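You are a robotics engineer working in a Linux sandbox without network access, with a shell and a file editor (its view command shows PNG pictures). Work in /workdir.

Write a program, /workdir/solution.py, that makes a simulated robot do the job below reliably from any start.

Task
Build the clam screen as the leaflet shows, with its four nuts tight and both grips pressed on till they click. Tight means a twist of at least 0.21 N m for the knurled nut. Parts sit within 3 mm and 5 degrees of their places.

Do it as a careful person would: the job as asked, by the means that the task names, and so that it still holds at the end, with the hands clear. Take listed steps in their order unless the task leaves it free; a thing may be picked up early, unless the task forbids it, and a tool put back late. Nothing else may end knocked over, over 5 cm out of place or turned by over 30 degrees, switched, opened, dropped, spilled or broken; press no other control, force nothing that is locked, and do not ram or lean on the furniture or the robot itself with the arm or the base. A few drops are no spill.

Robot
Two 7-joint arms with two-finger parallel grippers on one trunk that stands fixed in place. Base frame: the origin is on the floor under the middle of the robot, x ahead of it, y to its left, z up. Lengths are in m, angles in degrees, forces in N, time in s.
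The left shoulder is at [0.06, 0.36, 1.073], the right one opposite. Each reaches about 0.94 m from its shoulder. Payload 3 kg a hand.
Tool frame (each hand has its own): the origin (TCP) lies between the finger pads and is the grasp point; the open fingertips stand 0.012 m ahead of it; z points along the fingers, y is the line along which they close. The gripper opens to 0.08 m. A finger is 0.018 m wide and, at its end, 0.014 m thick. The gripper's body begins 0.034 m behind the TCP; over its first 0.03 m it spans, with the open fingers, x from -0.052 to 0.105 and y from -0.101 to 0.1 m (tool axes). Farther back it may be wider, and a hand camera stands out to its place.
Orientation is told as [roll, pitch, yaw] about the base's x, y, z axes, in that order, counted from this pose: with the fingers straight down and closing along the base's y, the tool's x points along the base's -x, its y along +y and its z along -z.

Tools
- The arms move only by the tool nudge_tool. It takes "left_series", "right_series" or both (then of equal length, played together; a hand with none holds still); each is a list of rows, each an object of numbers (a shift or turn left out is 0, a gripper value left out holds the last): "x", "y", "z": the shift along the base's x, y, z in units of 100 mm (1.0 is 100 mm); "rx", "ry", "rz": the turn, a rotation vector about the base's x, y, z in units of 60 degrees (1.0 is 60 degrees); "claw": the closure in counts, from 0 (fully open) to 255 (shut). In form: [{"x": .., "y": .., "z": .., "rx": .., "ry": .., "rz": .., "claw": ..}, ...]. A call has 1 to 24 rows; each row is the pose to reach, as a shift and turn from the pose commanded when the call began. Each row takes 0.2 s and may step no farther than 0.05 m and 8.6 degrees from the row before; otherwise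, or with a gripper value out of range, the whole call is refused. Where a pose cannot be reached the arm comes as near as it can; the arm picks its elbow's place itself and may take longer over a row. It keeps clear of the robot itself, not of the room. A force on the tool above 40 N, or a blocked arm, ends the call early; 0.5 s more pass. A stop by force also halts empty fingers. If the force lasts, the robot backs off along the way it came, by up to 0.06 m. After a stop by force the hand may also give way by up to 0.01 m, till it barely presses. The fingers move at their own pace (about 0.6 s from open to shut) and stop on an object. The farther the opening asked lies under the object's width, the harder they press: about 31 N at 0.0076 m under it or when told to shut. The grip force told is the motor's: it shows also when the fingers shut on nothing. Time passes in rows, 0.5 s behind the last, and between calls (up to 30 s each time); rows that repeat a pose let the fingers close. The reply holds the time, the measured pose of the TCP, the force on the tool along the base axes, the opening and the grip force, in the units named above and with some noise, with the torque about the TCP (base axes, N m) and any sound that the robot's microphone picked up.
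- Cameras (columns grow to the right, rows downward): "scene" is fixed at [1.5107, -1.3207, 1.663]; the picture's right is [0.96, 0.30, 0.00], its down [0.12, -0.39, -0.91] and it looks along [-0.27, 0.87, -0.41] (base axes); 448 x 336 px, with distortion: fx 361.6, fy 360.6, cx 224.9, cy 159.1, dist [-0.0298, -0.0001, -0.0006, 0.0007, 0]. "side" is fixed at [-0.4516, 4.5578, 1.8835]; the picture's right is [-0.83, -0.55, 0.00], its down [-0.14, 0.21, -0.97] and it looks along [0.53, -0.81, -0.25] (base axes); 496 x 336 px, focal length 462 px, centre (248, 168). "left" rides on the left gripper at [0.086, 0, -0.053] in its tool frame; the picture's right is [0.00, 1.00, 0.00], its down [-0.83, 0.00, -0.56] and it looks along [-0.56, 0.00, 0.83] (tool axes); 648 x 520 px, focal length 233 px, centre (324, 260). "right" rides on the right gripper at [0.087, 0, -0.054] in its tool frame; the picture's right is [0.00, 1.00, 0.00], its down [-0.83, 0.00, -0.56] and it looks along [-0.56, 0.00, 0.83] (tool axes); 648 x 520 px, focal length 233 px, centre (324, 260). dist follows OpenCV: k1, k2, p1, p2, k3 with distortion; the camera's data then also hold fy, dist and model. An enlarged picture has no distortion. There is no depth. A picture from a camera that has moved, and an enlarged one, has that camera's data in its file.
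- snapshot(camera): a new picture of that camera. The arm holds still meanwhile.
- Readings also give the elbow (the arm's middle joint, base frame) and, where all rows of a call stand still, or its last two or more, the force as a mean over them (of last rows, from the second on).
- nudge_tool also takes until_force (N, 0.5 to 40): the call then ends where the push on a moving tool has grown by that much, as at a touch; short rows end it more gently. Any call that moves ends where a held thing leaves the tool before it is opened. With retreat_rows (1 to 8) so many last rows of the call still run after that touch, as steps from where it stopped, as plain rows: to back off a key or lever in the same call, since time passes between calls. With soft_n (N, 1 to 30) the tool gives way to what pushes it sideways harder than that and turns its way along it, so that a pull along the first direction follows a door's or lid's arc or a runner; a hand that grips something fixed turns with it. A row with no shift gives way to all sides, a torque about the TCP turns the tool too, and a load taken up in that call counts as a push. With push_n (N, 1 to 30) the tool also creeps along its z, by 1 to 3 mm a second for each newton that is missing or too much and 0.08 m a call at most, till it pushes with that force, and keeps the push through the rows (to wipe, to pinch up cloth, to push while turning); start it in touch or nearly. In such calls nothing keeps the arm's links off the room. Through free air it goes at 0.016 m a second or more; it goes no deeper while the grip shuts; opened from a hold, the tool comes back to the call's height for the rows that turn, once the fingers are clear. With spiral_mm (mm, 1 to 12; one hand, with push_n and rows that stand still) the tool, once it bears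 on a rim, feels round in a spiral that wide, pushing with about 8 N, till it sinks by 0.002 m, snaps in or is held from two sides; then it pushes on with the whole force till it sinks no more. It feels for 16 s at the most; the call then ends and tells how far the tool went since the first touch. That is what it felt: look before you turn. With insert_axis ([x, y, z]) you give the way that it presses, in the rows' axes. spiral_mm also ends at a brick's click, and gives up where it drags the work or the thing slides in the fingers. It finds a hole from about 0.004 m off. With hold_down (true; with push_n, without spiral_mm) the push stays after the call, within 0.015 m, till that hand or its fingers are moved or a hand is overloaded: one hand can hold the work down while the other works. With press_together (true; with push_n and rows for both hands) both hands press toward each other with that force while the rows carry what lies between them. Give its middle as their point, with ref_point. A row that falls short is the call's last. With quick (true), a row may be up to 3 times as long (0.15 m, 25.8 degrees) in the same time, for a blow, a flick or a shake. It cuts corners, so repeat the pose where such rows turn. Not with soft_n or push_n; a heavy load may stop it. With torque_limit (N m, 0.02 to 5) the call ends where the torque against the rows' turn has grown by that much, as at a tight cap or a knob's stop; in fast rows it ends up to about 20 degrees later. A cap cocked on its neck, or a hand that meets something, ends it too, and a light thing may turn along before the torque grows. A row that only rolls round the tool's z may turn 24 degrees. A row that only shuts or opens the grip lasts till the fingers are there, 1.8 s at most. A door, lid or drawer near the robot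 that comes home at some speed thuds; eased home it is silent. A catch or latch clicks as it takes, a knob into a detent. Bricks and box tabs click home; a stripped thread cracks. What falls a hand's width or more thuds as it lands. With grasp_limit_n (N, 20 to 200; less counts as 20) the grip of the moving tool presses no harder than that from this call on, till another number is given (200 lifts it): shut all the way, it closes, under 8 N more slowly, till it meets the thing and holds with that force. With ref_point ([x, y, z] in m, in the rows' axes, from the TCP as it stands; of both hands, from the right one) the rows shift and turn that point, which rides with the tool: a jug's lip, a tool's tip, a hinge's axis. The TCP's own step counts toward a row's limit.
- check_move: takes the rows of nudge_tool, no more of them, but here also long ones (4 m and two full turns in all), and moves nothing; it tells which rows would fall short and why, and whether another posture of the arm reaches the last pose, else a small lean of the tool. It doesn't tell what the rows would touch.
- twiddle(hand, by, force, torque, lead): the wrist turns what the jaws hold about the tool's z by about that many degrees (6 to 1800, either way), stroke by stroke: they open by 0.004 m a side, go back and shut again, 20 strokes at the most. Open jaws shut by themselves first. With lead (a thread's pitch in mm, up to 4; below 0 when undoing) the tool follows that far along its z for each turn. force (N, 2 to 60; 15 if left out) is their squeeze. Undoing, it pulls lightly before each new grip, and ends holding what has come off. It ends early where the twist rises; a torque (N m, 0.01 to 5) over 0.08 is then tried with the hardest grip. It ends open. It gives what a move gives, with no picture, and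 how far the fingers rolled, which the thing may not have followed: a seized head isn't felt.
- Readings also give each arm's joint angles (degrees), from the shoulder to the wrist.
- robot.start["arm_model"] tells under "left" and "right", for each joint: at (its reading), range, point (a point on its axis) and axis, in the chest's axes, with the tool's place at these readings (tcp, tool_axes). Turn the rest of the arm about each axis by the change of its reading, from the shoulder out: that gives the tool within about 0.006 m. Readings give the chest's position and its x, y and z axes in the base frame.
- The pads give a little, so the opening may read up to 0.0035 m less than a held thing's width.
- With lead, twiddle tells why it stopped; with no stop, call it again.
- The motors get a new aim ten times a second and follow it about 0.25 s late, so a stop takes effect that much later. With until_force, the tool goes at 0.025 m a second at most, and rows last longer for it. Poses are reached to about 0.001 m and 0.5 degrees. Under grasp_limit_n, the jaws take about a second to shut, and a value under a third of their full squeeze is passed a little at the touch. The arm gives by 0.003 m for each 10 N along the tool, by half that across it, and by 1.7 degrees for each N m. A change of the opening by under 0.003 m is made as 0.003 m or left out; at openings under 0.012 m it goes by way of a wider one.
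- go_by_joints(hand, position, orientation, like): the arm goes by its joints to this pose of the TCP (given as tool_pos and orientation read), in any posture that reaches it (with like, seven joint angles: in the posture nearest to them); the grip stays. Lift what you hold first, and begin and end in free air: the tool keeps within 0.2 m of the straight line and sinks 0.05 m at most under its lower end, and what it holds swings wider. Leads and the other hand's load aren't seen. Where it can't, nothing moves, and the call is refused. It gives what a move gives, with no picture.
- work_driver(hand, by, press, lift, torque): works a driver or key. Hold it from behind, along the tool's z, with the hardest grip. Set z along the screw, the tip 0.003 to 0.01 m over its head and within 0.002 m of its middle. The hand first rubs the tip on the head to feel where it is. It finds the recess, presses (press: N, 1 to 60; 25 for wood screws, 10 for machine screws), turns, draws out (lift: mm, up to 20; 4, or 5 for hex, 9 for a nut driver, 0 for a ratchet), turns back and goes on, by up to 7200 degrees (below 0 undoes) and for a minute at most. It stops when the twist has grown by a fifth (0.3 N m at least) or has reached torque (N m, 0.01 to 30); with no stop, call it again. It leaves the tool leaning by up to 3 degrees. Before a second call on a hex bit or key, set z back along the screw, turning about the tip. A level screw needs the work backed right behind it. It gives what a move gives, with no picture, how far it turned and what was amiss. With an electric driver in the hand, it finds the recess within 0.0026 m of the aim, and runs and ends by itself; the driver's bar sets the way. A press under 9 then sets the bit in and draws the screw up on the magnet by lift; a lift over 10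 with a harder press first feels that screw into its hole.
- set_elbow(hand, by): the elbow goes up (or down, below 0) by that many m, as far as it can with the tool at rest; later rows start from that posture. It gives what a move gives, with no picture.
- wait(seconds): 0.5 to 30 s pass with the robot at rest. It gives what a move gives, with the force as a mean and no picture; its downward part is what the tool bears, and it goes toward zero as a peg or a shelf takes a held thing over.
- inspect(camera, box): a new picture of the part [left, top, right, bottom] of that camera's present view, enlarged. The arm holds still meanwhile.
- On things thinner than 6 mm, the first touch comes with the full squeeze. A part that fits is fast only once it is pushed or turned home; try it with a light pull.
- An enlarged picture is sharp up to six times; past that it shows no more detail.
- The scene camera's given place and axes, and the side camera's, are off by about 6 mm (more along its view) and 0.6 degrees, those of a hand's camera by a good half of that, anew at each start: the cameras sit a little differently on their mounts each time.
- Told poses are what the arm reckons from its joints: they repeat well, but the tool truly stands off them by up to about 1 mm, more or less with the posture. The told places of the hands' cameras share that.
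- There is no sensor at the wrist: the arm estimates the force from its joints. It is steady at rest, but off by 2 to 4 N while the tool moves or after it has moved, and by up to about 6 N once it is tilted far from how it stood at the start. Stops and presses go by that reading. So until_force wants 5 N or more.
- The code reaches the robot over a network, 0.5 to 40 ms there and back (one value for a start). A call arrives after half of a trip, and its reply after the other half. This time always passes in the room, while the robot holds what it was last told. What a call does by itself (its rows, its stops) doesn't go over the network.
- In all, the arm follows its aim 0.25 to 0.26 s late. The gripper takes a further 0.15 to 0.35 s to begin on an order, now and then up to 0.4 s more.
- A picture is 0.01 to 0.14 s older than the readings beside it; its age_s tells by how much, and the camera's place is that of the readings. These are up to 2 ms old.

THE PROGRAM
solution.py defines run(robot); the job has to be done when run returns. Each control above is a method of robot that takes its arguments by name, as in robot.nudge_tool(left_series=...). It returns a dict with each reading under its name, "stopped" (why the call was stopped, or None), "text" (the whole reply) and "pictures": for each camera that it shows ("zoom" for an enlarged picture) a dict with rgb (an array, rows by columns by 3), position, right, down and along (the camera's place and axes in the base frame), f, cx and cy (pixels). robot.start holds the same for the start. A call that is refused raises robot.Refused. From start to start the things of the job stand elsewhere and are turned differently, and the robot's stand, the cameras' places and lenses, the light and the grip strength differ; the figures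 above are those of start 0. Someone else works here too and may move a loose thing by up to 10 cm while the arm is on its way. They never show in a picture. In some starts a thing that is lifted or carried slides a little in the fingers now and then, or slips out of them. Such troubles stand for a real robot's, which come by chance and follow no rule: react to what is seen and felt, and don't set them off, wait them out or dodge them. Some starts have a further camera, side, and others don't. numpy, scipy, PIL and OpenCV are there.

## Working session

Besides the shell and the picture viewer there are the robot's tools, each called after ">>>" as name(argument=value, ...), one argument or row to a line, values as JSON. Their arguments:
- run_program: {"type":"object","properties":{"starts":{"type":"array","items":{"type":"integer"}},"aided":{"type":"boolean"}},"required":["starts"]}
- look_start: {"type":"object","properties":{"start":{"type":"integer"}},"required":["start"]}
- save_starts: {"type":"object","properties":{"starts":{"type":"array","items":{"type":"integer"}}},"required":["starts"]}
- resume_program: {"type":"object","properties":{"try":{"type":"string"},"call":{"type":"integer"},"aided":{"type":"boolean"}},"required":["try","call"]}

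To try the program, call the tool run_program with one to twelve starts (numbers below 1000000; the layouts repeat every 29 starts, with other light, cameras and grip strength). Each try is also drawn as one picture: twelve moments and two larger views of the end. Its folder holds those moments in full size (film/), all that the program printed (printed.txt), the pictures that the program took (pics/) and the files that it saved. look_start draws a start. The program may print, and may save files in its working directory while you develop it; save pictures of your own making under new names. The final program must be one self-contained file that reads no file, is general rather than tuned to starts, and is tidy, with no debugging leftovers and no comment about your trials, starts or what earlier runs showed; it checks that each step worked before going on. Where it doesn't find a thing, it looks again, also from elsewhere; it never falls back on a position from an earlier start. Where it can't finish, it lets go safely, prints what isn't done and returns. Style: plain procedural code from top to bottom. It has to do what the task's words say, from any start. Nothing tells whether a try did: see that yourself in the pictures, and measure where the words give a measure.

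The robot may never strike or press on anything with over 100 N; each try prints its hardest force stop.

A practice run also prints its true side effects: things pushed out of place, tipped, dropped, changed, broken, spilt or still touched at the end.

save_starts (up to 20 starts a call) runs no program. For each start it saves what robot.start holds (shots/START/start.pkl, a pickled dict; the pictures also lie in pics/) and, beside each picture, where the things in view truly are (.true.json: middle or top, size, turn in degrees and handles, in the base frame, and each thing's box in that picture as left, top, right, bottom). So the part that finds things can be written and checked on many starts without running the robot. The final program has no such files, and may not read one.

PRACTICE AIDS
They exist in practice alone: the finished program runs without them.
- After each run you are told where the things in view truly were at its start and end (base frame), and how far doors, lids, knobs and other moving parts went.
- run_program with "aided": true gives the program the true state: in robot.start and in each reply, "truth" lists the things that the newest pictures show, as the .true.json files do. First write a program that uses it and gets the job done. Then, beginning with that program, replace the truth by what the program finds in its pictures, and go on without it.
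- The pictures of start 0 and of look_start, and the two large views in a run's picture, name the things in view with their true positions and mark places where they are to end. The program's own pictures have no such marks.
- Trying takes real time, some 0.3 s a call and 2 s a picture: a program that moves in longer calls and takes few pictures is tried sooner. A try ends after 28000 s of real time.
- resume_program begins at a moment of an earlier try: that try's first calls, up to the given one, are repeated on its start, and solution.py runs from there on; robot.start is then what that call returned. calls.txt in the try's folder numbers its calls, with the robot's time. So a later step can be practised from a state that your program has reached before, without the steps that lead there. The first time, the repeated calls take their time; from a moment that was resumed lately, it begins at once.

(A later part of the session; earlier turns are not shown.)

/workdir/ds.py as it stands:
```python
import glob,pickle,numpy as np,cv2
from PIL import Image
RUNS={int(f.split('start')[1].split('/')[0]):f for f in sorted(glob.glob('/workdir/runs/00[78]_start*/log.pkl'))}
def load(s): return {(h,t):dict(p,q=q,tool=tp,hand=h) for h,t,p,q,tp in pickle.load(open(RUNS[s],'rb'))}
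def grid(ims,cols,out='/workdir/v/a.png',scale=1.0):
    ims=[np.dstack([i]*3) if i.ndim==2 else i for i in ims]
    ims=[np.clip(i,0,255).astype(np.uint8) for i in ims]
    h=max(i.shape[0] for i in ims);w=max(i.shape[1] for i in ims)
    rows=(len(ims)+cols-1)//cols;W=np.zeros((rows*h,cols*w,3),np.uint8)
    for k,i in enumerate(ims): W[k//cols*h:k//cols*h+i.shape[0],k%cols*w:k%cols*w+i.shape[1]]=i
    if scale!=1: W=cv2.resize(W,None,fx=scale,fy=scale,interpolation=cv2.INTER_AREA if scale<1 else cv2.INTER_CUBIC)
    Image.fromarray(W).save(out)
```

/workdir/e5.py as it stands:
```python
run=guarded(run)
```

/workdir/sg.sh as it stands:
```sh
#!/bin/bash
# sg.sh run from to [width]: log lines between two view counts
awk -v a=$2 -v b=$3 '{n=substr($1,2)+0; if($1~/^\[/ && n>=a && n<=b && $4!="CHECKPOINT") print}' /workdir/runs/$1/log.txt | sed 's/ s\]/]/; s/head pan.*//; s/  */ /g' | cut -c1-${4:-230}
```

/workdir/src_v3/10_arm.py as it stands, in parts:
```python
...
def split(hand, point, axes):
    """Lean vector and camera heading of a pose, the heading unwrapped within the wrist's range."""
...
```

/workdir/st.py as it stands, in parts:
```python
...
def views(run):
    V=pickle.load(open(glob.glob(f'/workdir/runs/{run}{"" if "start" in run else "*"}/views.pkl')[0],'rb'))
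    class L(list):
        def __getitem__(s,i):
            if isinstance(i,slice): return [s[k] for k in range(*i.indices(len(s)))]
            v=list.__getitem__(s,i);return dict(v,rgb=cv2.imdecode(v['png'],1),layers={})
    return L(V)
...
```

```bash
cd /workdir && ./sg.sh 022_start1 106 122 260; echo; ./sg.sh 022_start4 100 108; ./sg.sh 022_start13 99 107
```

```text
[106 c533 1600s] twists 36.1 [False, False, False, False, True, True, True] [-12.0]
[106 c534 1602s] plan 2.128 right grip [ 0.6331 -0.5498 0.7341] y-18.20 t0.3 grip [0.6688 0.1273 0.778 ] y-75.08 t-90.0 [ -8. -24. 0.]
[108 c538 1607s] take right grip [ 0.6331 -0.5498 0.7341] y-18.20 t0.3 -> grip [ 0.6354 -0.5495 0.732 ] y-19.31 t-0.7 seen 1.00 miss 0.40 other 2.05 E-1,1,0 y9 t88 hold [-0.0076 0. 0.0098] 0.039 2.128
[108 c541 1613s] gripped r [ 0.6256 -0.5461 0.7375] off [ 0.5 -0.2 -0.4] F [0.5, 2.6, -0.2] T [-0.49, -0.26, -0.12] w 0.0232 36.2 
[109 c545 1621s] carried grip E0,-0,1 y90 t1 w 0.0232 36.4
[110 c547 1622s] carried grip E-0,-1,1 y90 t1 w 0.0232 36.0
[110 c547 1622s] frame frame [ 0.6656 -0.0106 0.73 ] y88.89 t0.0 seen 1.00 miss 0.06 E1,-0,0 y0 t0 [0.38 0.86 8.68]
[110 c548 1624s] entry r [0.6681 0.1214 0.805 ] off [-0.1 -0.3 -0. ] F [-0.6, 5.1, 1.5] T [-0.66, -0.26, -0.13] w 0.0232 36.2 
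[110 c550 1630s] felt 16.9 [3. 2.5 1.7] False
[110 c551 1632s] down 8.8 [3. 2.3 1.8] False
[112 c561 1653s] frame frame [ 0.6655 -0.011 0.73 ] y89.36 t-0.0 seen 0.84 miss 0.80 E1,-0,0 y-0 t0 [0.12 0.07 0.92]
[112 c563 1658s] touch -1.4 stopped in row 12 (left hand): the force on the tool changed by as much as was asked; the commanded pose now lies on the row's line, as far along as the tool got 
[112 c564 1661s] !! nudge_tool heard: snap
[112 c564 1661s] pressed -2.5 [-5.2 3.5 22.5]
[112 c565 1662s] plan 2.429 left grip [0.63 0.3861 0.733 ] y2.20 t-0.2 grip [ 0.664 -0.149 0.778] y-96.65 t-90.0 [ 1. -25. 0.]
[114 c570 1670s] take left grip [0.63 0.3861 0.733 ] y2.20 t-0.2 -> grip [0.6299 0.3838 0.732 ] y3.19 t-1.1 seen 1.00 miss 0.40 other 1.93 E1,0,0 y-81 t88 hold [-0.0076 0. 0.0098] 0.039 2.429
[114 c572 1674s] TROUBLE stopped in row 7 (left hand): the force on the tool changed by as much as was asked; the commanded pose now lies on the row's line, as far along as the tool got move < take < fill < build
[118 c584 1696s] stock frame [ 0.6669 -0.0106 0.7295] y89.25 t0.1 seen 0.60 miss 1.49 gr ['E3,-0,-0 y-80 t88']
[118 c584 1696s] plan 4.499 left grip [0.6284 0.3844 0.7324] y2.00 t-0.0 seen 0.90 miss 0.69 other 1.51 grip [ 0.6651 -0.1486 0.7773] y89.01 t-89.9 [ 1. -25. 0.]
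[120 c589 1709s] take left grip [0.6284 0.3844 0.7324] y2.00 t-0.0 seen 0.90 miss 0.69 other 1.51 -> grip [0.6299 0.384 0.732 ] y3.10 t-1.0 seen 1.00 miss 0.33 other 1.94 E1,-0,-0 y-81 t88 hold [-0.0076 0. 0.0098] 0.039 4.499
[120 c592 1714s] gripped l [0.6187 0.3835 0.738 ] off [-0.3 0.1 0.1] F [0.0, -0.9, 1.0] T [-0.15, -0.02, 0.11] w 0.0235 36.2 
[121 c596 1723s] carried grip E0,-1,0 y29 t1 w 0.0235 36.8
[122 c598 1724s] carried grip E1,-1,-0 y29 t1 w 0.0235 35.9
[122 c598 1724s] frame frame [ 0.6668 -0.0103 0.73 ] y89.04 t-0.0 seen 1.00 miss 0.23 E0,-1,0 y-0 t0 [ 0.69 1.58 14.54]
[122 c599 1726s] entry l [ 0.6644 -0.1426 0.8053] off [-0.1 -0. 0.3] F [-1.0, -2.8, -2.5] T [-0.44, -0.28, 0.39] w 0.0235 36.2 
[122 c601 1732s] felt 17.2 [-2.4 -1.6 -2.7] False
[122 c602 1734s] down 7.9 [-0.4 -1.7 -2.1] False

[100 c448 1126s] twists 40.7 [False, False, False, False, True, True, True] [-172.0]
[100 c449 1127s] plan 1.664 right nut [ 0.6143 -0.3444 0.73 ] y1.80 t-0.1 nut [0.5843 0.095 0.774 ] y129.48 t-0.0 [-0. 0. 0.]
[102 c453 1133s] take right nut [ 0.6143 -0.3444 0.73 ] y1.80 t-0.1 -> nut [ 0.6073 -0.3414 0.729 ] y1.80 t-0.1 seen 0.92 miss 1.23 X hold [0. 0. 0.0055] 0.042 1.664
[102 c455 1136s] TROUBLE stopped in row 7 (right hand): the force on the tool changed by as much as was asked; the commanded pose now lies on the row's line, as far along as the tool got move < take < fill < build
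[106 c467 1156s] stock frame [ 0.6687 -0.0405 0.7307] y89.37 t-0.2 seen 0.78 miss 1.26 nu nu gr gr ['X', 'E-1,-0,-3 t0', 'E-2,-1,-0 y-85 t88', 'E-1,1,-0 y-12 t88']
[106 c467 1156s] plan 1.643 right nut [ 0.6072 -0.3413 0.7322] y0.00 t-0.0 seen 0.97 miss 0.98 nut [0.5851 0.0955 0.7743] y89.37 t-0.2 [ 0. 0. -0.]
[108 c473 1173s] take right nut [ 0.6072 -0.3413 0.7322] y0.00 t-0.0 seen 0.97 miss 0.98 -> nut [ 0.6065 -0.3415 0.729 ] y0.00 t-0.0 seen 0.90 miss 1.27 X hold [0. 0. 0.0055] 0.042 1.643
[108 c476 1179s] gripped r [ 0.6066 -0.341 0.7344] off [ 0.1 0.5 -0.1] F [1.7, -0.3, 1.4] T [-0.06, 0.3, -0.17] w 0.0273 40.5 
[99 c375 702s] seated red 1 1.00 1.0
[99 c375 702s] plan 1.654 left nut [0.6101 0.3968 0.7303] y-0.00 t-0.0 seen 0.92 miss 0.95 nut [0.7399 0.1515 0.774 ] y94.15 t-0.0 [-0. 0. 0.]
[101 c381 714s] take left nut [0.6101 0.3968 0.7303] y-0.00 t-0.0 seen 0.92 miss 0.95 -> nut [0.6108 0.3963 0.729 ] y0.00 t-0.0 seen 0.79 miss 1.69 E0,-0,0 t0 hold [0. 0. 0.0055] 0.042 1.654
[101 c384 720s] gripped l [0.6106 0.397 0.7338] off [-0.2 0.7 -0.7] F [-1.6, 1.2, -0.3] T [-0.04, -0.31, 0.19] w 0 29.8 
[101 c384 720s] TROUBLE the fingers do not hold the nut check_hold < take < fill < build
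[105 c395 738s] stock frame [0.6648 0.0105 0.7293] y93.99 t0.0 seen 0.85 miss 1.18 nu nu nu nu gr gr ['E1,1,0 t0', 'E0,-1,-2 t0', 'X', 'X', 'E1,-1,-1 y82 t88', 'E-0,1,0 y79 t88']
[105 c395 738s] plan 1.608 left nut [0.5796 0.2287 0.7312] y-0.00 t-0.0 seen 0.88 miss 1.02 nut [0.7402 0.1511 0.7734] y93.99 t0.0 [ 0. 0. -0.]
[107 c400 753s] take left nut [0.5796 0.2287 0.7312] y-0.00 t-0.0 seen 0.88 miss 1.02 -> nut [0.5794 0.2287 0.729 ] y-0.00 t-0.0 seen 0.92 miss 1.37 X hold [0. 0. 0.0055] 0.042 1.608
[107 c403 758s] gripped l [0.5793 0.2282 0.7348] off [-0.1 -0.5 0.3] F [-1.7, -1.4, -0.6] T [0.28, -0.38, 0.02] w 0.0271 38 
```

```bash
cd /workdir && ./sg.sh 022_start8 96 141 210 | grep -v "twiddle\|frame frame\|twists"; echo; ./sg.sh 022_start6 106 147 200 | grep -v "twiddle\|frame frame\|twists\|felt\|down\|entry\|carried"
```

```text
[96 c430 1107s] plan 1.605 left nut [0.5519 0.1493 0.7299] y-0.00 t-0.0 seen 0.97 miss 0.71 nut [0.5505 0.0906 0.774 ] y98.64 t0.0 [-0. 0. 0.]
[98 c435 1116s] take left nut [0.5519 0.1493 0.7299] y-0.00 t-0.0 seen 0.97 miss 0.71 -> nut [0.5528 0.1481 0.729 ] y-0.00 t0.0 seen 0.96 miss 1.13 X hold [0. 0. 0.0055] 0.042 1.605
[98 c438 1121s] gripped l [0.5522 0.1481 0.7342] off [-0.6 -0. -0.3] F [1.2, 0.0, 1.6] T [-0.02, 0.17, 0.1] w 0.0269 39.8 
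[99 c442 1131s] carried nut X w 0.0262 39.8
[100 c444 1133s] carried nut X w 0.0262 40.3
[100 c445 1134s] down 18.5 [0.8 0.9 0.2] True
[101 c448 1137s] carried nut X w 0.0262 39.5
[102 c450 1138s] carried nut X w 0.0262 40.0
[102 c451 1140s] down 26.2 [-0.4 0.1 0.5] True
[103 c454 1142s] carried nut X w 0.0262 40.3
[104 c456 1144s] carried nut X w 0.0262 39.4
[104 c457 1145s] down 26.0 [ 0.1 -1.3 -0.2] True
[104 c458 1146s] TROUBLE a nut does not go into its seat put_in < fill < build
[104 c460 1153s] !! nudge_tool stopped in row 8 (left hand): the held thing left the tool; the commanded pose is now the measured one
[104 c460 1153s] TROUBLE stopped in row 8 (left hand): the held thing left the tool; the commanded pose is now the measured one travel < set_down < free_hands
[108 c473 1180s] stock frame [ 0.6562 -0.0277 0.7294] y97.09 t0.0 seen 0.87 miss 0.47 nu gr gr ['E0,-1,-2 t0', 'E1,-1,-0 y81 t88', 'E0,-1,0 y-81 t88']
[108 c473 1180s] plan 1.628 right nut [ 0.5929 -0.2572 0.7308] y0.00 t-0.0 seen 1.00 miss 0.69 nut [0.5552 0.0958 0.7735] y97.09 t0.0 [ 0. 0. -0.]
[110 c478 1193s] take right nut [ 0.5929 -0.2572 0.7308] y0.00 t-0.0 seen 1.00 miss 0.69 -> nut [ 0.5931 -0.2575 0.729 ] y-0.00 t-0.0 seen 1.00 miss 0.96 E-0,-1,-0 t0 hold [0. 0. 0.0055] 0.042 1.628
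[110 c481 1199s] gripped r [ 0.5931 -0.2579 0.7344] off [-0. -0.4 -0.1] F [-0.8, 0.9, 1.0] T [-0.07, -0.02, -0.13] w 0.0269 40.1 
[111 c484 1204s] carried nut E0,-1,-0 t0 w 0.0269 40.2
[112 c486 1205s] carried nut E0,-1,-0 t0 w 0.0269 39.8
[112 c487 1207s] entry r [0.5545 0.0953 0.7946] off [-0.3 -0.1 0.1] F [-1.3, 1.2, -0.1] T [-0.19, -0.17, 0.02] w 0.0269 40.3 
[112 c489 1212s] felt 7.6 [-1.4 1.4 0. ] False
[112 c490 1214s] down 5.8 [-0.4 2.8 0.3] True
[113 c523 1422s] TROUBLE a nut is not in sight fill < build
[117 c532 1438s] stock frame [ 0.6556 -0.0282 0.7298] y97.31 t0.0 seen 0.83 miss 0.45 nu gr gr ['X', 'E1,-0,-0 y81 t88', 'E0,-1,-0 y-82 t88']
[117 c532 1438s] plan 1.55 left nut [0.551 0.1994 0.7308] y0.00 t-0.0 seen 0.45 miss 1.69 nut [ 0.5885 -0.173 0.7737] y97.31 t0.0 [-0. 0. 0.]
[119 c536 1447s] take left nut [0.551 0.1994 0.7308] y0.00 t-0.0 seen 0.45 miss 1.69 -> nut [0.5533 0.1932 0.729 ] y0.00 t-0.0 seen 0.00 miss 2.66 X hold [0. 0. 0.0055] 0.042 1.55
[119 c536 1447s] TROUBLE a nut is not where it was seen take < fill < build
[123 c545 1462s] stock frame [ 0.6553 -0.0281 0.7297] y97.28 t0.1 seen 0.85 miss 0.52 nu gr gr ['X', 'E1,-0,-0 y81 t88', 'E1,-1,-0 y-82 t88']
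[123 c545 1462s] plan 1.56 left nut [0.5534 0.1954 0.733 ] y0.00 t-0.0 seen 0.87 miss 1.14 nut [ 0.5881 -0.1728 0.7735] y97.28 t0.1 [ 0. 0. -0.]
[125 c551 1476s] take left nut [0.5534 0.1954 0.733 ] y0.00 t-0.0 seen 0.87 miss 1.14 -> nut [0.5536 0.1937 0.729 ] y0.00 t-0.0 seen 0.00 miss 2.05 X hold [0. 0. 0.0055] 0.042 1.56
[125 c551 1476s] TROUBLE a nut is not where it was seen take < fill < build
[129 c560 1492s] stock frame [ 0.6556 -0.0281 0.7296] y97.29 t0.1 seen 0.84 miss 0.41 gr gr ['E0,-0,-0 y81 t88', 'E0,-0,0 y-81 t88']
[129 c560 1492s] TROUBLE a nut is not in sight fill < build
[133 c569 1511s] stock frame [ 0.6555 -0.0282 0.7298] y97.32 t-0.0 seen 0.83 miss 0.52 nu gr gr ['X', 'E1,-0,-0 y81 t88', 'E1,-1,-0 y-82 t88']
[133 c569 1511s] plan 1.546 left nut [0.55 0.2004 0.7294] y-0.00 t-0.0 seen 0.52 miss 1.69 nut [ 0.5884 -0.1729 0.7738] y97.32 t-0.0 [-0. 0. 0.]
[135 c573 1521s] take left nut [0.55 0.2004 0.7294] y-0.00 t-0.0 seen 0.52 miss 1.69 -> nut [0.5538 0.1891 0.729 ] y0.00 t0.0 seen 0.00 miss 2.67 X hold [0. 0. 0.0055] 0.042 1.546
[135 c573 1521s] TROUBLE a nut is not where it was seen take < fill < build
[139 c584 1539s] stock frame [ 0.6555 -0.0281 0.7295] y97.30 t0.1 seen 0.85 miss 0.53 nu gr gr ['X', 'E1,-0,0 y-82 t88', 'E1,-0,-0 y81 t88']
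[139 c584 1539s] plan 1.561 left nut [0.5536 0.1953 0.7327] y0.00 t-0.0 seen 0.87 miss 1.34 nut [ 0.5883 -0.1729 0.7733] y97.30 t0.1 [ 0. 0. -0.]
[141 c589 1551s] take left nut [0.5536 0.1953 0.7327] y0.00 t-0.0 seen 0.87 miss 1.34 -> nut [0.5538 0.1938 0.729 ] y0.00 t-0.0 seen 0.00 miss 2.04 X hold [0. 0. 0.0055] 0.042 1.561
[141 c589 1551s] TROUBLE a nut is not where it was seen take < fill < build
[141 c590 1554s] END

[106 c524 1363s] shift right 4.074 nut [ 0.776 -0.304 0.729] y49.47 t0.0
[108 c530 1373s] take right nut [ 0.8939 -0.1262 0.7312] y0.00 t-0.0 seen 1.00 miss 0.91 -> nut [ 0.8927 -0.1261 0.729 ] y0.00 t-0.0 seen 0.00 miss 1.70 E-1,0,-0 t0 hold [-0.0049 0. 0.007 ] 0.042 3.64
[108 c530 1373s] TROUBLE a nut is not where it was seen take < shift_part < fill < build
[112 c539 1388s] stock frame [0.6649 0.0186 0.7292] y94.47 t0.0 seen 0.86 miss 0.64 nu gr gr ['E-2,1,-2 t0', 'E-2,1,0 y0 t88', 'E0,0,0 y-86 t88']
[112 c539 1388s] shift right 4.602 nut [ 0.776 -0.416 0.729] y40.53 t0.0
[114 c545 1404s] take right nut [ 0.8942 -0.1267 0.7306] y0.00 t0.0 seen 0.99 miss 0.62 -> nut [ 0.8952 -0.126 0.729 ] y0.00 t-0.0 seen 1.00 miss 0.47 E-3,-0,0 t0 hold [-0.0059 0. 0.0059] 0.042 3.977
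[114 c547 1407s] TROUBLE stopped in row 5 (right hand): the arm was blocked (forearm on something outside); the commanded pose is now the measured one move < take < shift_part < fill < build
[118 c559 1428s] stock frame [0.6648 0.0188 0.7295] y94.44 t-0.0 seen 0.82 miss 0.85 nu gr gr ['E-2,0,-2 t0', 'E-0,0,0 y-84 t88', 'E-2,1,-0 y0 t88']
[118 c559 1428s] shift right 4.743 nut [ 0.776 -0.416 0.729] y85.53 t0.0
[120 c565 1444s] take right nut [ 0.8936 -0.1265 0.731 ] y-0.00 t-0.0 seen 0.91 miss 1.11 -> nut [ 0.8929 -0.1259 0.729 ] y0.00 t-0.0 seen 0.00 miss 0.68 E-1,-0,0 t0 hold [-0.0059 0. 0.0059] 0.042 4.1
[120 c565 1444s] TROUBLE a nut is not where it was seen take < shift_part < fill < build
[124 c574 1459s] stock frame [0.665 0.0187 0.7297] y94.32 t-0.1 seen 0.81 miss 0.86 nu gr gr ['E-2,0,-3 t0', 'E-0,0,1 y-85 t88', 'E-2,1,-0 y1 t88']
[124 c574 1459s] shift right 4.995 nut [ 0.776 -0.304 0.729] y49.47 t0.0
[126 c580 1475s] take right nut [ 0.8937 -0.1264 0.7316] y-0.00 t0.0 seen 1.00 miss 0.74 -> nut [ 0.8936 -0.1262 0.729 ] y-0.00 t-0.0 seen 0.87 miss 1.42 E-2,0,-0 t0 hold [-0.0049 0. 0.007 ] 0.042 4.5
[126 c583 1480s] gripped r [ 0.8943 -0.1267 0.7377] off [ 0.7 -0.5 0.2] F [-0.6, 1.5, -1.8] T [-0.27, 0.01, 0.09] w 0.0276 22.9 stops so far: 1
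[126 c588 1496s] set r [ 0.7766 -0.3039 0.7384] off [0.6 0.1 0.4] F [0.5, 1.3, 0.0] T [-0.37, 0.15, 0.15] w 0.0276 23 stops so far: 1
[126 c590 1500s] plan 2.156 right nut [ 0.7766 -0.3039 0.7299] y49.74 t0.1 nut [ 0.5904 -0.1222 0.7739] y94.32 t-0.1 [ 0. -0. 0.]
[128 c594 1503s] take right nut [ 0.7766 -0.3039 0.7299] y49.74 t0.1 -> nut [ 0.7763 -0.3051 0.729 ] y49.74 t0.1 seen 0.81 miss 1.71 E-0,0,0 t0 hold [0. 0. 0.0055] 0.042 2.156
[128 c597 1509s] gripped r [ 0.7767 -0.3053 0.7346] off [ 0.4 -0.2 0.1] F [0.7, 0.3, 0.9] T [-0.18, -0.02, 0.3] w 0.0272 23.4 stops so far: 1
[131 c639 1732s] plan 2.406 left grip [0.6063 0.5177 0.7314] y14.89 t0.1 seen 0.95 miss 0.53 other 1.18 grip [0.654 0.1579 0.778 ] y100.16 t-90.0 [ 5. -17. 0.]
[133 c644 1740s] take left grip [0.6063 0.5177 0.7314] y14.89 t0.1 seen 0.95 miss 0.53 other 1.18 -> grip [0.6063 0.5178 0.732 ] y16.67 t-0.9 seen 1.00 miss 0.45 other 2.08 E-0,0,-0 y-87 t88 hold [-0.
[133 c647 1745s] gripped l [0.5957 0.5144 0.7375] off [-0.2 -0.2 0.2] F [-0.6, 2.1, 2.6] T [0.0, -0.02, 0.18] w 0.0236 22.9 stops so far: 1
[137 c668 1783s] touch 0.3 stopped in row 12 (left hand): the force on the tool changed by as much as was asked; the commanded pose now lies on the row's line, as far along as the tool got 
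[137 c669 1786s] !! nudge_tool heard: snap
[137 c669 1786s] pressed -1.1 [-5.8 3.7 23.9]
[137 c670 1788s] shift right 5.039 grip [ 0.676 -0.422 0.7325] y-5.75 t0.0
[139 c677 1800s] take right grip [ 0.9218 -0.2347 0.7324] y-168.77 t0.1 seen 0.96 miss 0.64 other 1.48 -> grip [ 0.9206 -0.2348 0.732 ] y-168.11 t0.1 seen 1.00 miss 0.42 other 1.55 E-1,1,0 y0 t88 hold
[139 c680 1805s] gripped r [ 0.9205 -0.235 0.7388] off [-0.1 -0.2 -0.2] F [-2.2, -0.8, -0.8] T [-0.14, -0.14, 0.11] w 0.0236 23.1 stops so far: 1
[139 c685 1820s] set r [ 0.6759 -0.4223 0.7398] off [-0.1 -0.3 -0.2] F [-0.4, -0.1, -0.2] T [-0.32, 0.02, 0.18] w 0.0236 23 stops so far: 1
[139 c687 1823s] plan 2.039 right grip [ 0.6759 -0.4223 0.7328] y-5.69 t0.4 grip [ 0.6753 -0.1189 0.778 ] y-71.86 t-90.0 [ -3. -25. 0.]
[141 c691 1827s] take right grip [ 0.6759 -0.4223 0.7328] y-5.69 t0.4 -> grip [ 0.6775 -0.4227 0.732 ] y-5.40 t-0.6 seen 1.00 miss 0.55 other 2.00 E-2,1,0 y-21 t88 hold [-0.0076 0. 0.0098] 0.039 2.039
[141 c694 1833s] gripped r [ 0.6668 -0.4219 0.7379] off [ 0.2 -0.3 0.1] F [-0.5, -0.2, -1.6] T [-0.16, -0.12, 0.21] w 0.0236 23.1 stops so far: 1
[141 c697 1840s] TROUBLE an arm fell short play < travel < hover < put_in < fill < build
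[141 c700 1849s] set r [ 0.6665 -0.4213 0.7385] off [-0.3 0.7 0. ] F [-1.3, -0.5, -0.5] T [-0.13, -0.01, 0.36] w 0.0236 22.3 stops so far: 1
[145 c714 1874s] stock frame [0.6648 0.0186 0.7294] y94.52 t0.2 seen 0.82 miss 0.74 gr ['E-2,1,-0 y-85 t88']
[145 c714 1874s] plan 3.971 right grip [ 0.6779 -0.4261 0.7322] y-3.48 t-0.2 seen 0.99 miss 0.49 other 1.46 grip [ 0.6757 -0.1191 0.777 ] y94.42 t-89.8 [ -2. -25. 0.]
[147 c719 1887s] take right grip [ 0.6779 -0.4261 0.7322] y-3.48 t-0.2 seen 0.99 miss 0.49 other 1.46 -> grip [ 0.6775 -0.4249 0.732 ] y-4.00 t-1.1 seen 1.00 miss 0.56 other 2.06 E-2,-0,-0 y-84 t88 ho
[147 c722 1893s] gripped r [ 0.6667 -0.4238 0.7377] off [ 0.1 0.3 -0.2] F [0.8, -0.5, -1.3] T [-0.13, 0.15, 0.36] w 0.0236 23 stops so far: 1
[147 c725 1900s] TROUBLE an arm fell short play < travel < hover < put_in < fill < build
[147 c728 1909s] set r [ 0.6665 -0.4238 0.739 ] off [-0.3 0. 0.8] F [-0.7, 0.0, -0.7] T [-0.19, 0.02, 0.28] w 0.0236 23.4 stops so far: 1
```

```bash
cd /workdir && cat > pv.py <<'EOF'
# pv.py run i,j,k [scale] [crop x0,y0,x1,y1]
from st import *
import sys
V=views(sys.argv[1]);idx=[int(i) for i in sys.argv[2].split(',')];sc=float(sys.argv[3]) if len(sys.argv)>3 else 0.5
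c=[int(x) for x in sys.argv[4].split(',')] if len(sys.argv)>4 else (0,0,648,520)
grid([V[i]['rgb'][c[1]:c[3],c[0]:c[2]] for i in idx],min(len(idx),4),scale=sc)
EOF
python3 pv.py 022_start8 97,98,99,101,103,104,105,118 0.6 80,0,568,480
```

```text
(no output)
```

View /workdir/v/a.png

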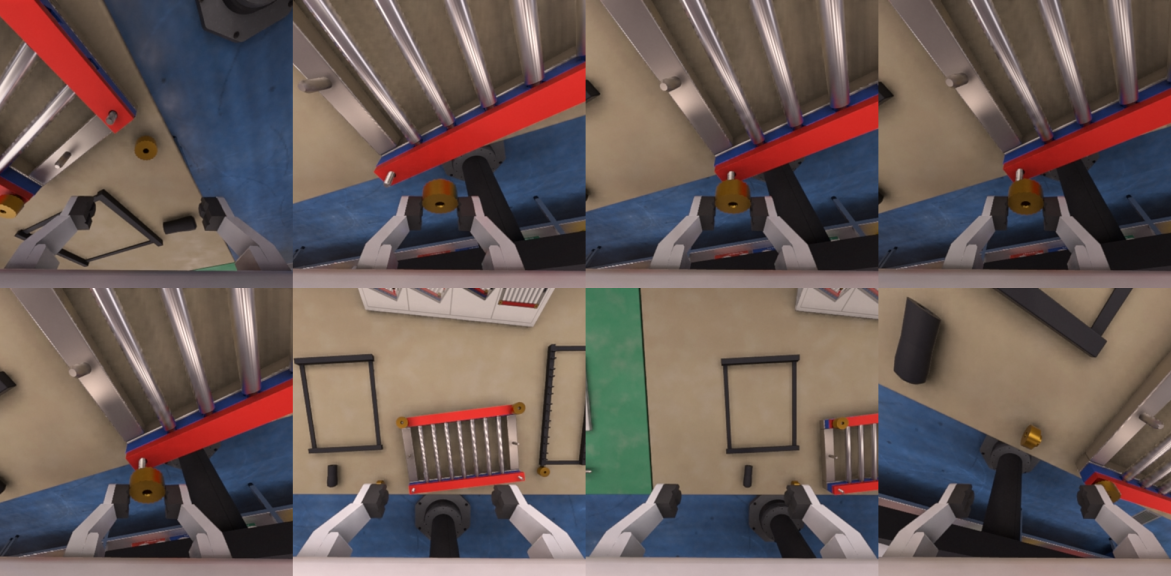

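```bash
cd /workdir && wc -l src/*.py dev.py e5.py && cat src/00*.py src/10*.py
```

```text
   33 src/00_head.py
  180 src/10_arm.py
   76 src/20_see.py
  140 src/30_chart.py
  134 src/40_fit.py
  117 src/50_find.py
  244 src/60_plan.py
  270 src/70_handle.py
  232 src/80_build.py
   85 src/90_run.py
   46 dev.py
    1 e5.py
 1558 total
"""Builds the clam screen: notched strips, bars, clamp strips, nuts and grips, in that order."""
import math

import cv2
import numpy as np
from scipy import ndimage
from scipy.optimize import least_squares
from scipy.spatial.distance import cdist
from scipy.spatial.transform import Rotation

SIDE = {'left': 1, 'right': -1}
UP = np.array([0., 0., 1.])
TABLE = 0.720

# Length, width and height of the parts as they lie. A part's x runs along it, a grip's towards its bore.
SIZE = {'frame': (0.300, 0.194, 0.020), 'blue': (0.296, 0.022, 0.016), 'red': (0.296, 0.022, 0.009),
        'bar': (0.192, 0.012, 0.012), 'nut': (0.028, 0.028, 0.018), 'grip': (0.060, 0.025, 0.025)}
MATERIAL = {'frame': 'steel', 'blue': 'blue', 'red': 'red', 'bar': 'steel', 'nut': 'brass', 'grip': 'dark'}
NAME = {'blue': 'notched strip', 'bar': 'bar', 'red': 'clamp strip', 'nut': 'nut', 'grip': 'grip'}
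NEEDED = {'blue': 2, 'bar': 7, 'red': 2, 'nut': 4, 'grip': 2}
TIGHT = 0.21

# Posts of the frame, from its middle: place, radius and height of the tip.
STUDS = [(u, v, 0.003, 0.049) for v in (-0.085, 0.085) for u in (0.135, -0.135)]
PEGS = [(u, 0., 0.004, 0.032) for u in (0.138, -0.138)]

S = {}


class Trouble(Exception):
    """A step did not go as planned."""


# ---------------------------------------------------------------- geometry

def turn(vector):
    return Rotation.from_rotvec(vector).as_matrix()


def spin(yaw):
    return turn(UP * math.radians(yaw))


def heading(vector):
    return math.degrees(math.atan2(vector[1], vector[0]))


def towards(yaw):
    return spin(yaw)[:, 0]


def wrap(angle, period=360):
    return (angle + period / 2) % period - period / 2


def unit(vector):
    return vector / np.linalg.norm(vector, axis=-1, keepdims=True)


def at_height(point, z):
    return np.array([point[0], point[1], z])


def tool(side, pitch=0., roll=0.):
    """Tool axes with the camera towards the heading `side`; pitch lifts the camera, roll leans sideways."""
    return (spin(side) @ turn([math.radians(roll), 0, 0]) @ turn([0, -math.radians(pitch), 0])
            @ np.diag([1., -1., -1.]))


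def bearing(hand, point):
    return heading([point[0] - 0.06, point[1] - 0.36 * SIDE[hand]])


def split(hand, point, axes):
    """Lean vector and camera heading of a pose, the heading unwrapped within the wrist's range."""
    normal = np.cross(-UP, axes[:, 2])
    size = np.linalg.norm(normal)
    lean = normal / max(size, 1e-9) * math.atan2(size, -axes[2, 2])
    middle = bearing(hand, point) + 135 * SIDE[hand]
    return lean, middle + wrap(heading((turn(-lean) @ axes)[:, 0]) - middle)


# ---------------------------------------------------------------- arm model

def forward(hand, joints):
    start = S['robot'].start
    model = start['arm_model'][hand]
    axes = np.tile(np.eye(3), (len(joints), 1, 1))
    shift = np.tile(start['chest position'], (len(joints), 1))
    lines, points = [], []
    for j in range(7):
        line, point = unit(np.array(model['axis'][j])), np.array(model['point'][j])
        lines.append(axes @ line)
        points.append(axes @ point + shift)
        axes = axes @ turn(np.radians(joints[:, j] - model['at'][j])[:, None] * line)
        shift = points[-1] - axes @ point
    tcp = axes @ np.array(model['tcp']) + shift
    lines, points = np.stack(lines, 2), np.stack(points, 2)
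    jacobian = np.concatenate([np.cross(lines, tcp[:, :, None] - points, axis=1), 0.2 * lines], 1)
    return tcp, axes @ np.array(model['tool_axes']).T, jacobian


def postures(hand, poses):
    """Joint angles for each pose, and the degrees left to the nearest limit (negative: out of reach)."""
    goal, goal_axes = np.array([p for p, _ in poses]), np.array([r for _, r in poses])
    low, high = np.array(S['robot'].start['arm_model'][hand]['range'], float).T
    low[3] = 30
    rest = np.array([[-bearing(hand, p) * SIDE[hand], 25, 0, 105, 0, 45,
                      (split(hand, p, r)[1] - bearing(hand, p)) * SIDE[hand] - 180] for p, r in poses])
    joints = rest.copy()
    for i in range(60):
        tcp, axes, jacobian = forward(hand, joints)
        twist = Rotation.from_matrix(goal_axes @ axes.transpose(0, 2, 1)).as_rotvec()
        error = np.concatenate([goal - tcp, 0.2 * twist], 1)
        back = jacobian.transpose(0, 2, 1)
        inverse = back @ np.linalg.inv(jacobian @ back + 4e-4 * np.eye(6))
        inward = np.clip(low + 25 - joints, 0, None) - np.clip(joints - high + 25, 0, None)
        pull = np.radians((rest - joints) * [0, 0, 0.1, 0, 0.03, 0, 0] + 0.3 * inward)[:, :, None] * (i < 45)
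        step = np.degrees(inverse @ (error[:, :, None] - jacobian @ pull) + pull)[:, :, 0]
        joints = np.clip(joints + step / np.maximum(1, np.abs(step).max(1, keepdims=True) / 12), low, high)
    miss = np.linalg.norm(error, axis=1)
    return joints, np.where(miss < 0.001, np.minimum(joints - low, high - joints).min(1), -1000 * miss)


# ---------------------------------------------------------------- motion

def act(name, **arguments):
    reply = getattr(S['robot'], name)(**arguments)
    if 'left_tool_pos' in reply:
        S['reading'] = reply
        S['sounds'] += ' '.join(line for line in reply['text'].splitlines() if line.startswith('heard'))
    watch(name, reply)  #D
    return reply


def reading(hand, name):
    return np.array(S['reading'][hand + '_' + name])


def pose(hand):
    axes = Rotation.from_euler('xyz', reading(hand, 'orientation'), degrees=True).as_matrix() @ tool(180)
    return reading(hand, 'tool_pos') - UP * S['sag'][hand], axes


def claw_for(width):
    return float(np.clip(255 * (1 - width / 0.08), 0, 255))


def play(series, width=None, **options):
    """Runs each hand through its poses, one a row; returns the reply of the last call."""
    for first in range(0, max(map(len, series.values())), 20):
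        rows = {}
        for hand, poses in series.items():
            origin, start = S['aim'][hand]
            steps = [[*(point - origin) * 10, *Rotation.from_matrix(axes @ start.T).as_rotvec(degrees=True) / 60]
                     + ([] if width is None else [claw_for(width)]) for point, axes in poses[first:first + 20]]
            rows[hand + '_series'] = [dict(zip(('x', 'y', 'z', 'rx', 'ry', 'rz', 'claw'), map(float, s))) for s in steps]
        reply = act('nudge_tool', **rows, **options)
        short = 'out of reach' in reply['text']
        yielded = reply['stopped'] or short or 'push_n' in options or 'soft_n' in options
        for hand, poses in series.items():
            S['aim'][hand] = pose(hand) if yielded else poses[first:first + 20][-1]
        if short:
            raise Trouble('an arm fell short')
        if reply['stopped']:
            break
    return reply


def path(hand, start, goal, step):
    (origin, origin_axes), (point, axes) = start, goal
    lean0, side0 = split(hand, origin, origin_axes)
    lean1, side1 = split(hand, point, axes)
    angle = abs(side1 - side0) + np.degrees(np.linalg.norm(lean1 - lean0))
    count = max(1, math.ceil(max(np.linalg.norm(point - origin) / step, angle / 8.4)))
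    return [(origin + (point - origin) * t, turn(lean0 + (lean1 - lean0) * t) @ tool(side0 + (side1 - side0) * t))
            for t in np.arange(1, count + 1) / count]


def advance(hand, point=None, axes=None, width=None, step=0.04, **options):
    """Straight move; returns why it stopped early, or None."""
    point = S['aim'][hand][0] if point is None else np.array(point, float)
    poses = path(hand, S['aim'][hand], (point, S['aim'][hand][1] if axes is None else axes), step)
    return play({hand: poses + poses[-1:]}, width, **options)['stopped']


def move(hand, *goal, **options):
    stopped = advance(hand, *goal, **options)
    if stopped:
        raise Trouble(stopped)


def set_jaws(hand, width):
    """Opens or shuts the fingers, once more if a force halts them; returns the opening reached."""
    for _ in range(2):
        if not play({hand: [S['aim'][hand]] * 4}, width)['stopped']:
            break
    return float(reading(hand, 'gripper_width'))


def repose(hand, point, axes):
    """Goes to a pose in free air by the joints, into the model's own posture."""
    joints = postures(hand, [(point, axes)])[0][0]
    angles = Rotation.from_matrix(axes @ tool(180).T).as_euler('xyz', degrees=True)
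    try:
        act('go_by_joints', hand=hand, position=(point + UP * S['sag'][hand]).tolist(), orientation=angles.tolist(),
            like=joints.tolist())
    except S['robot'].Refused:
        return False
    S['aim'][hand] = pose(hand)
    return True
```

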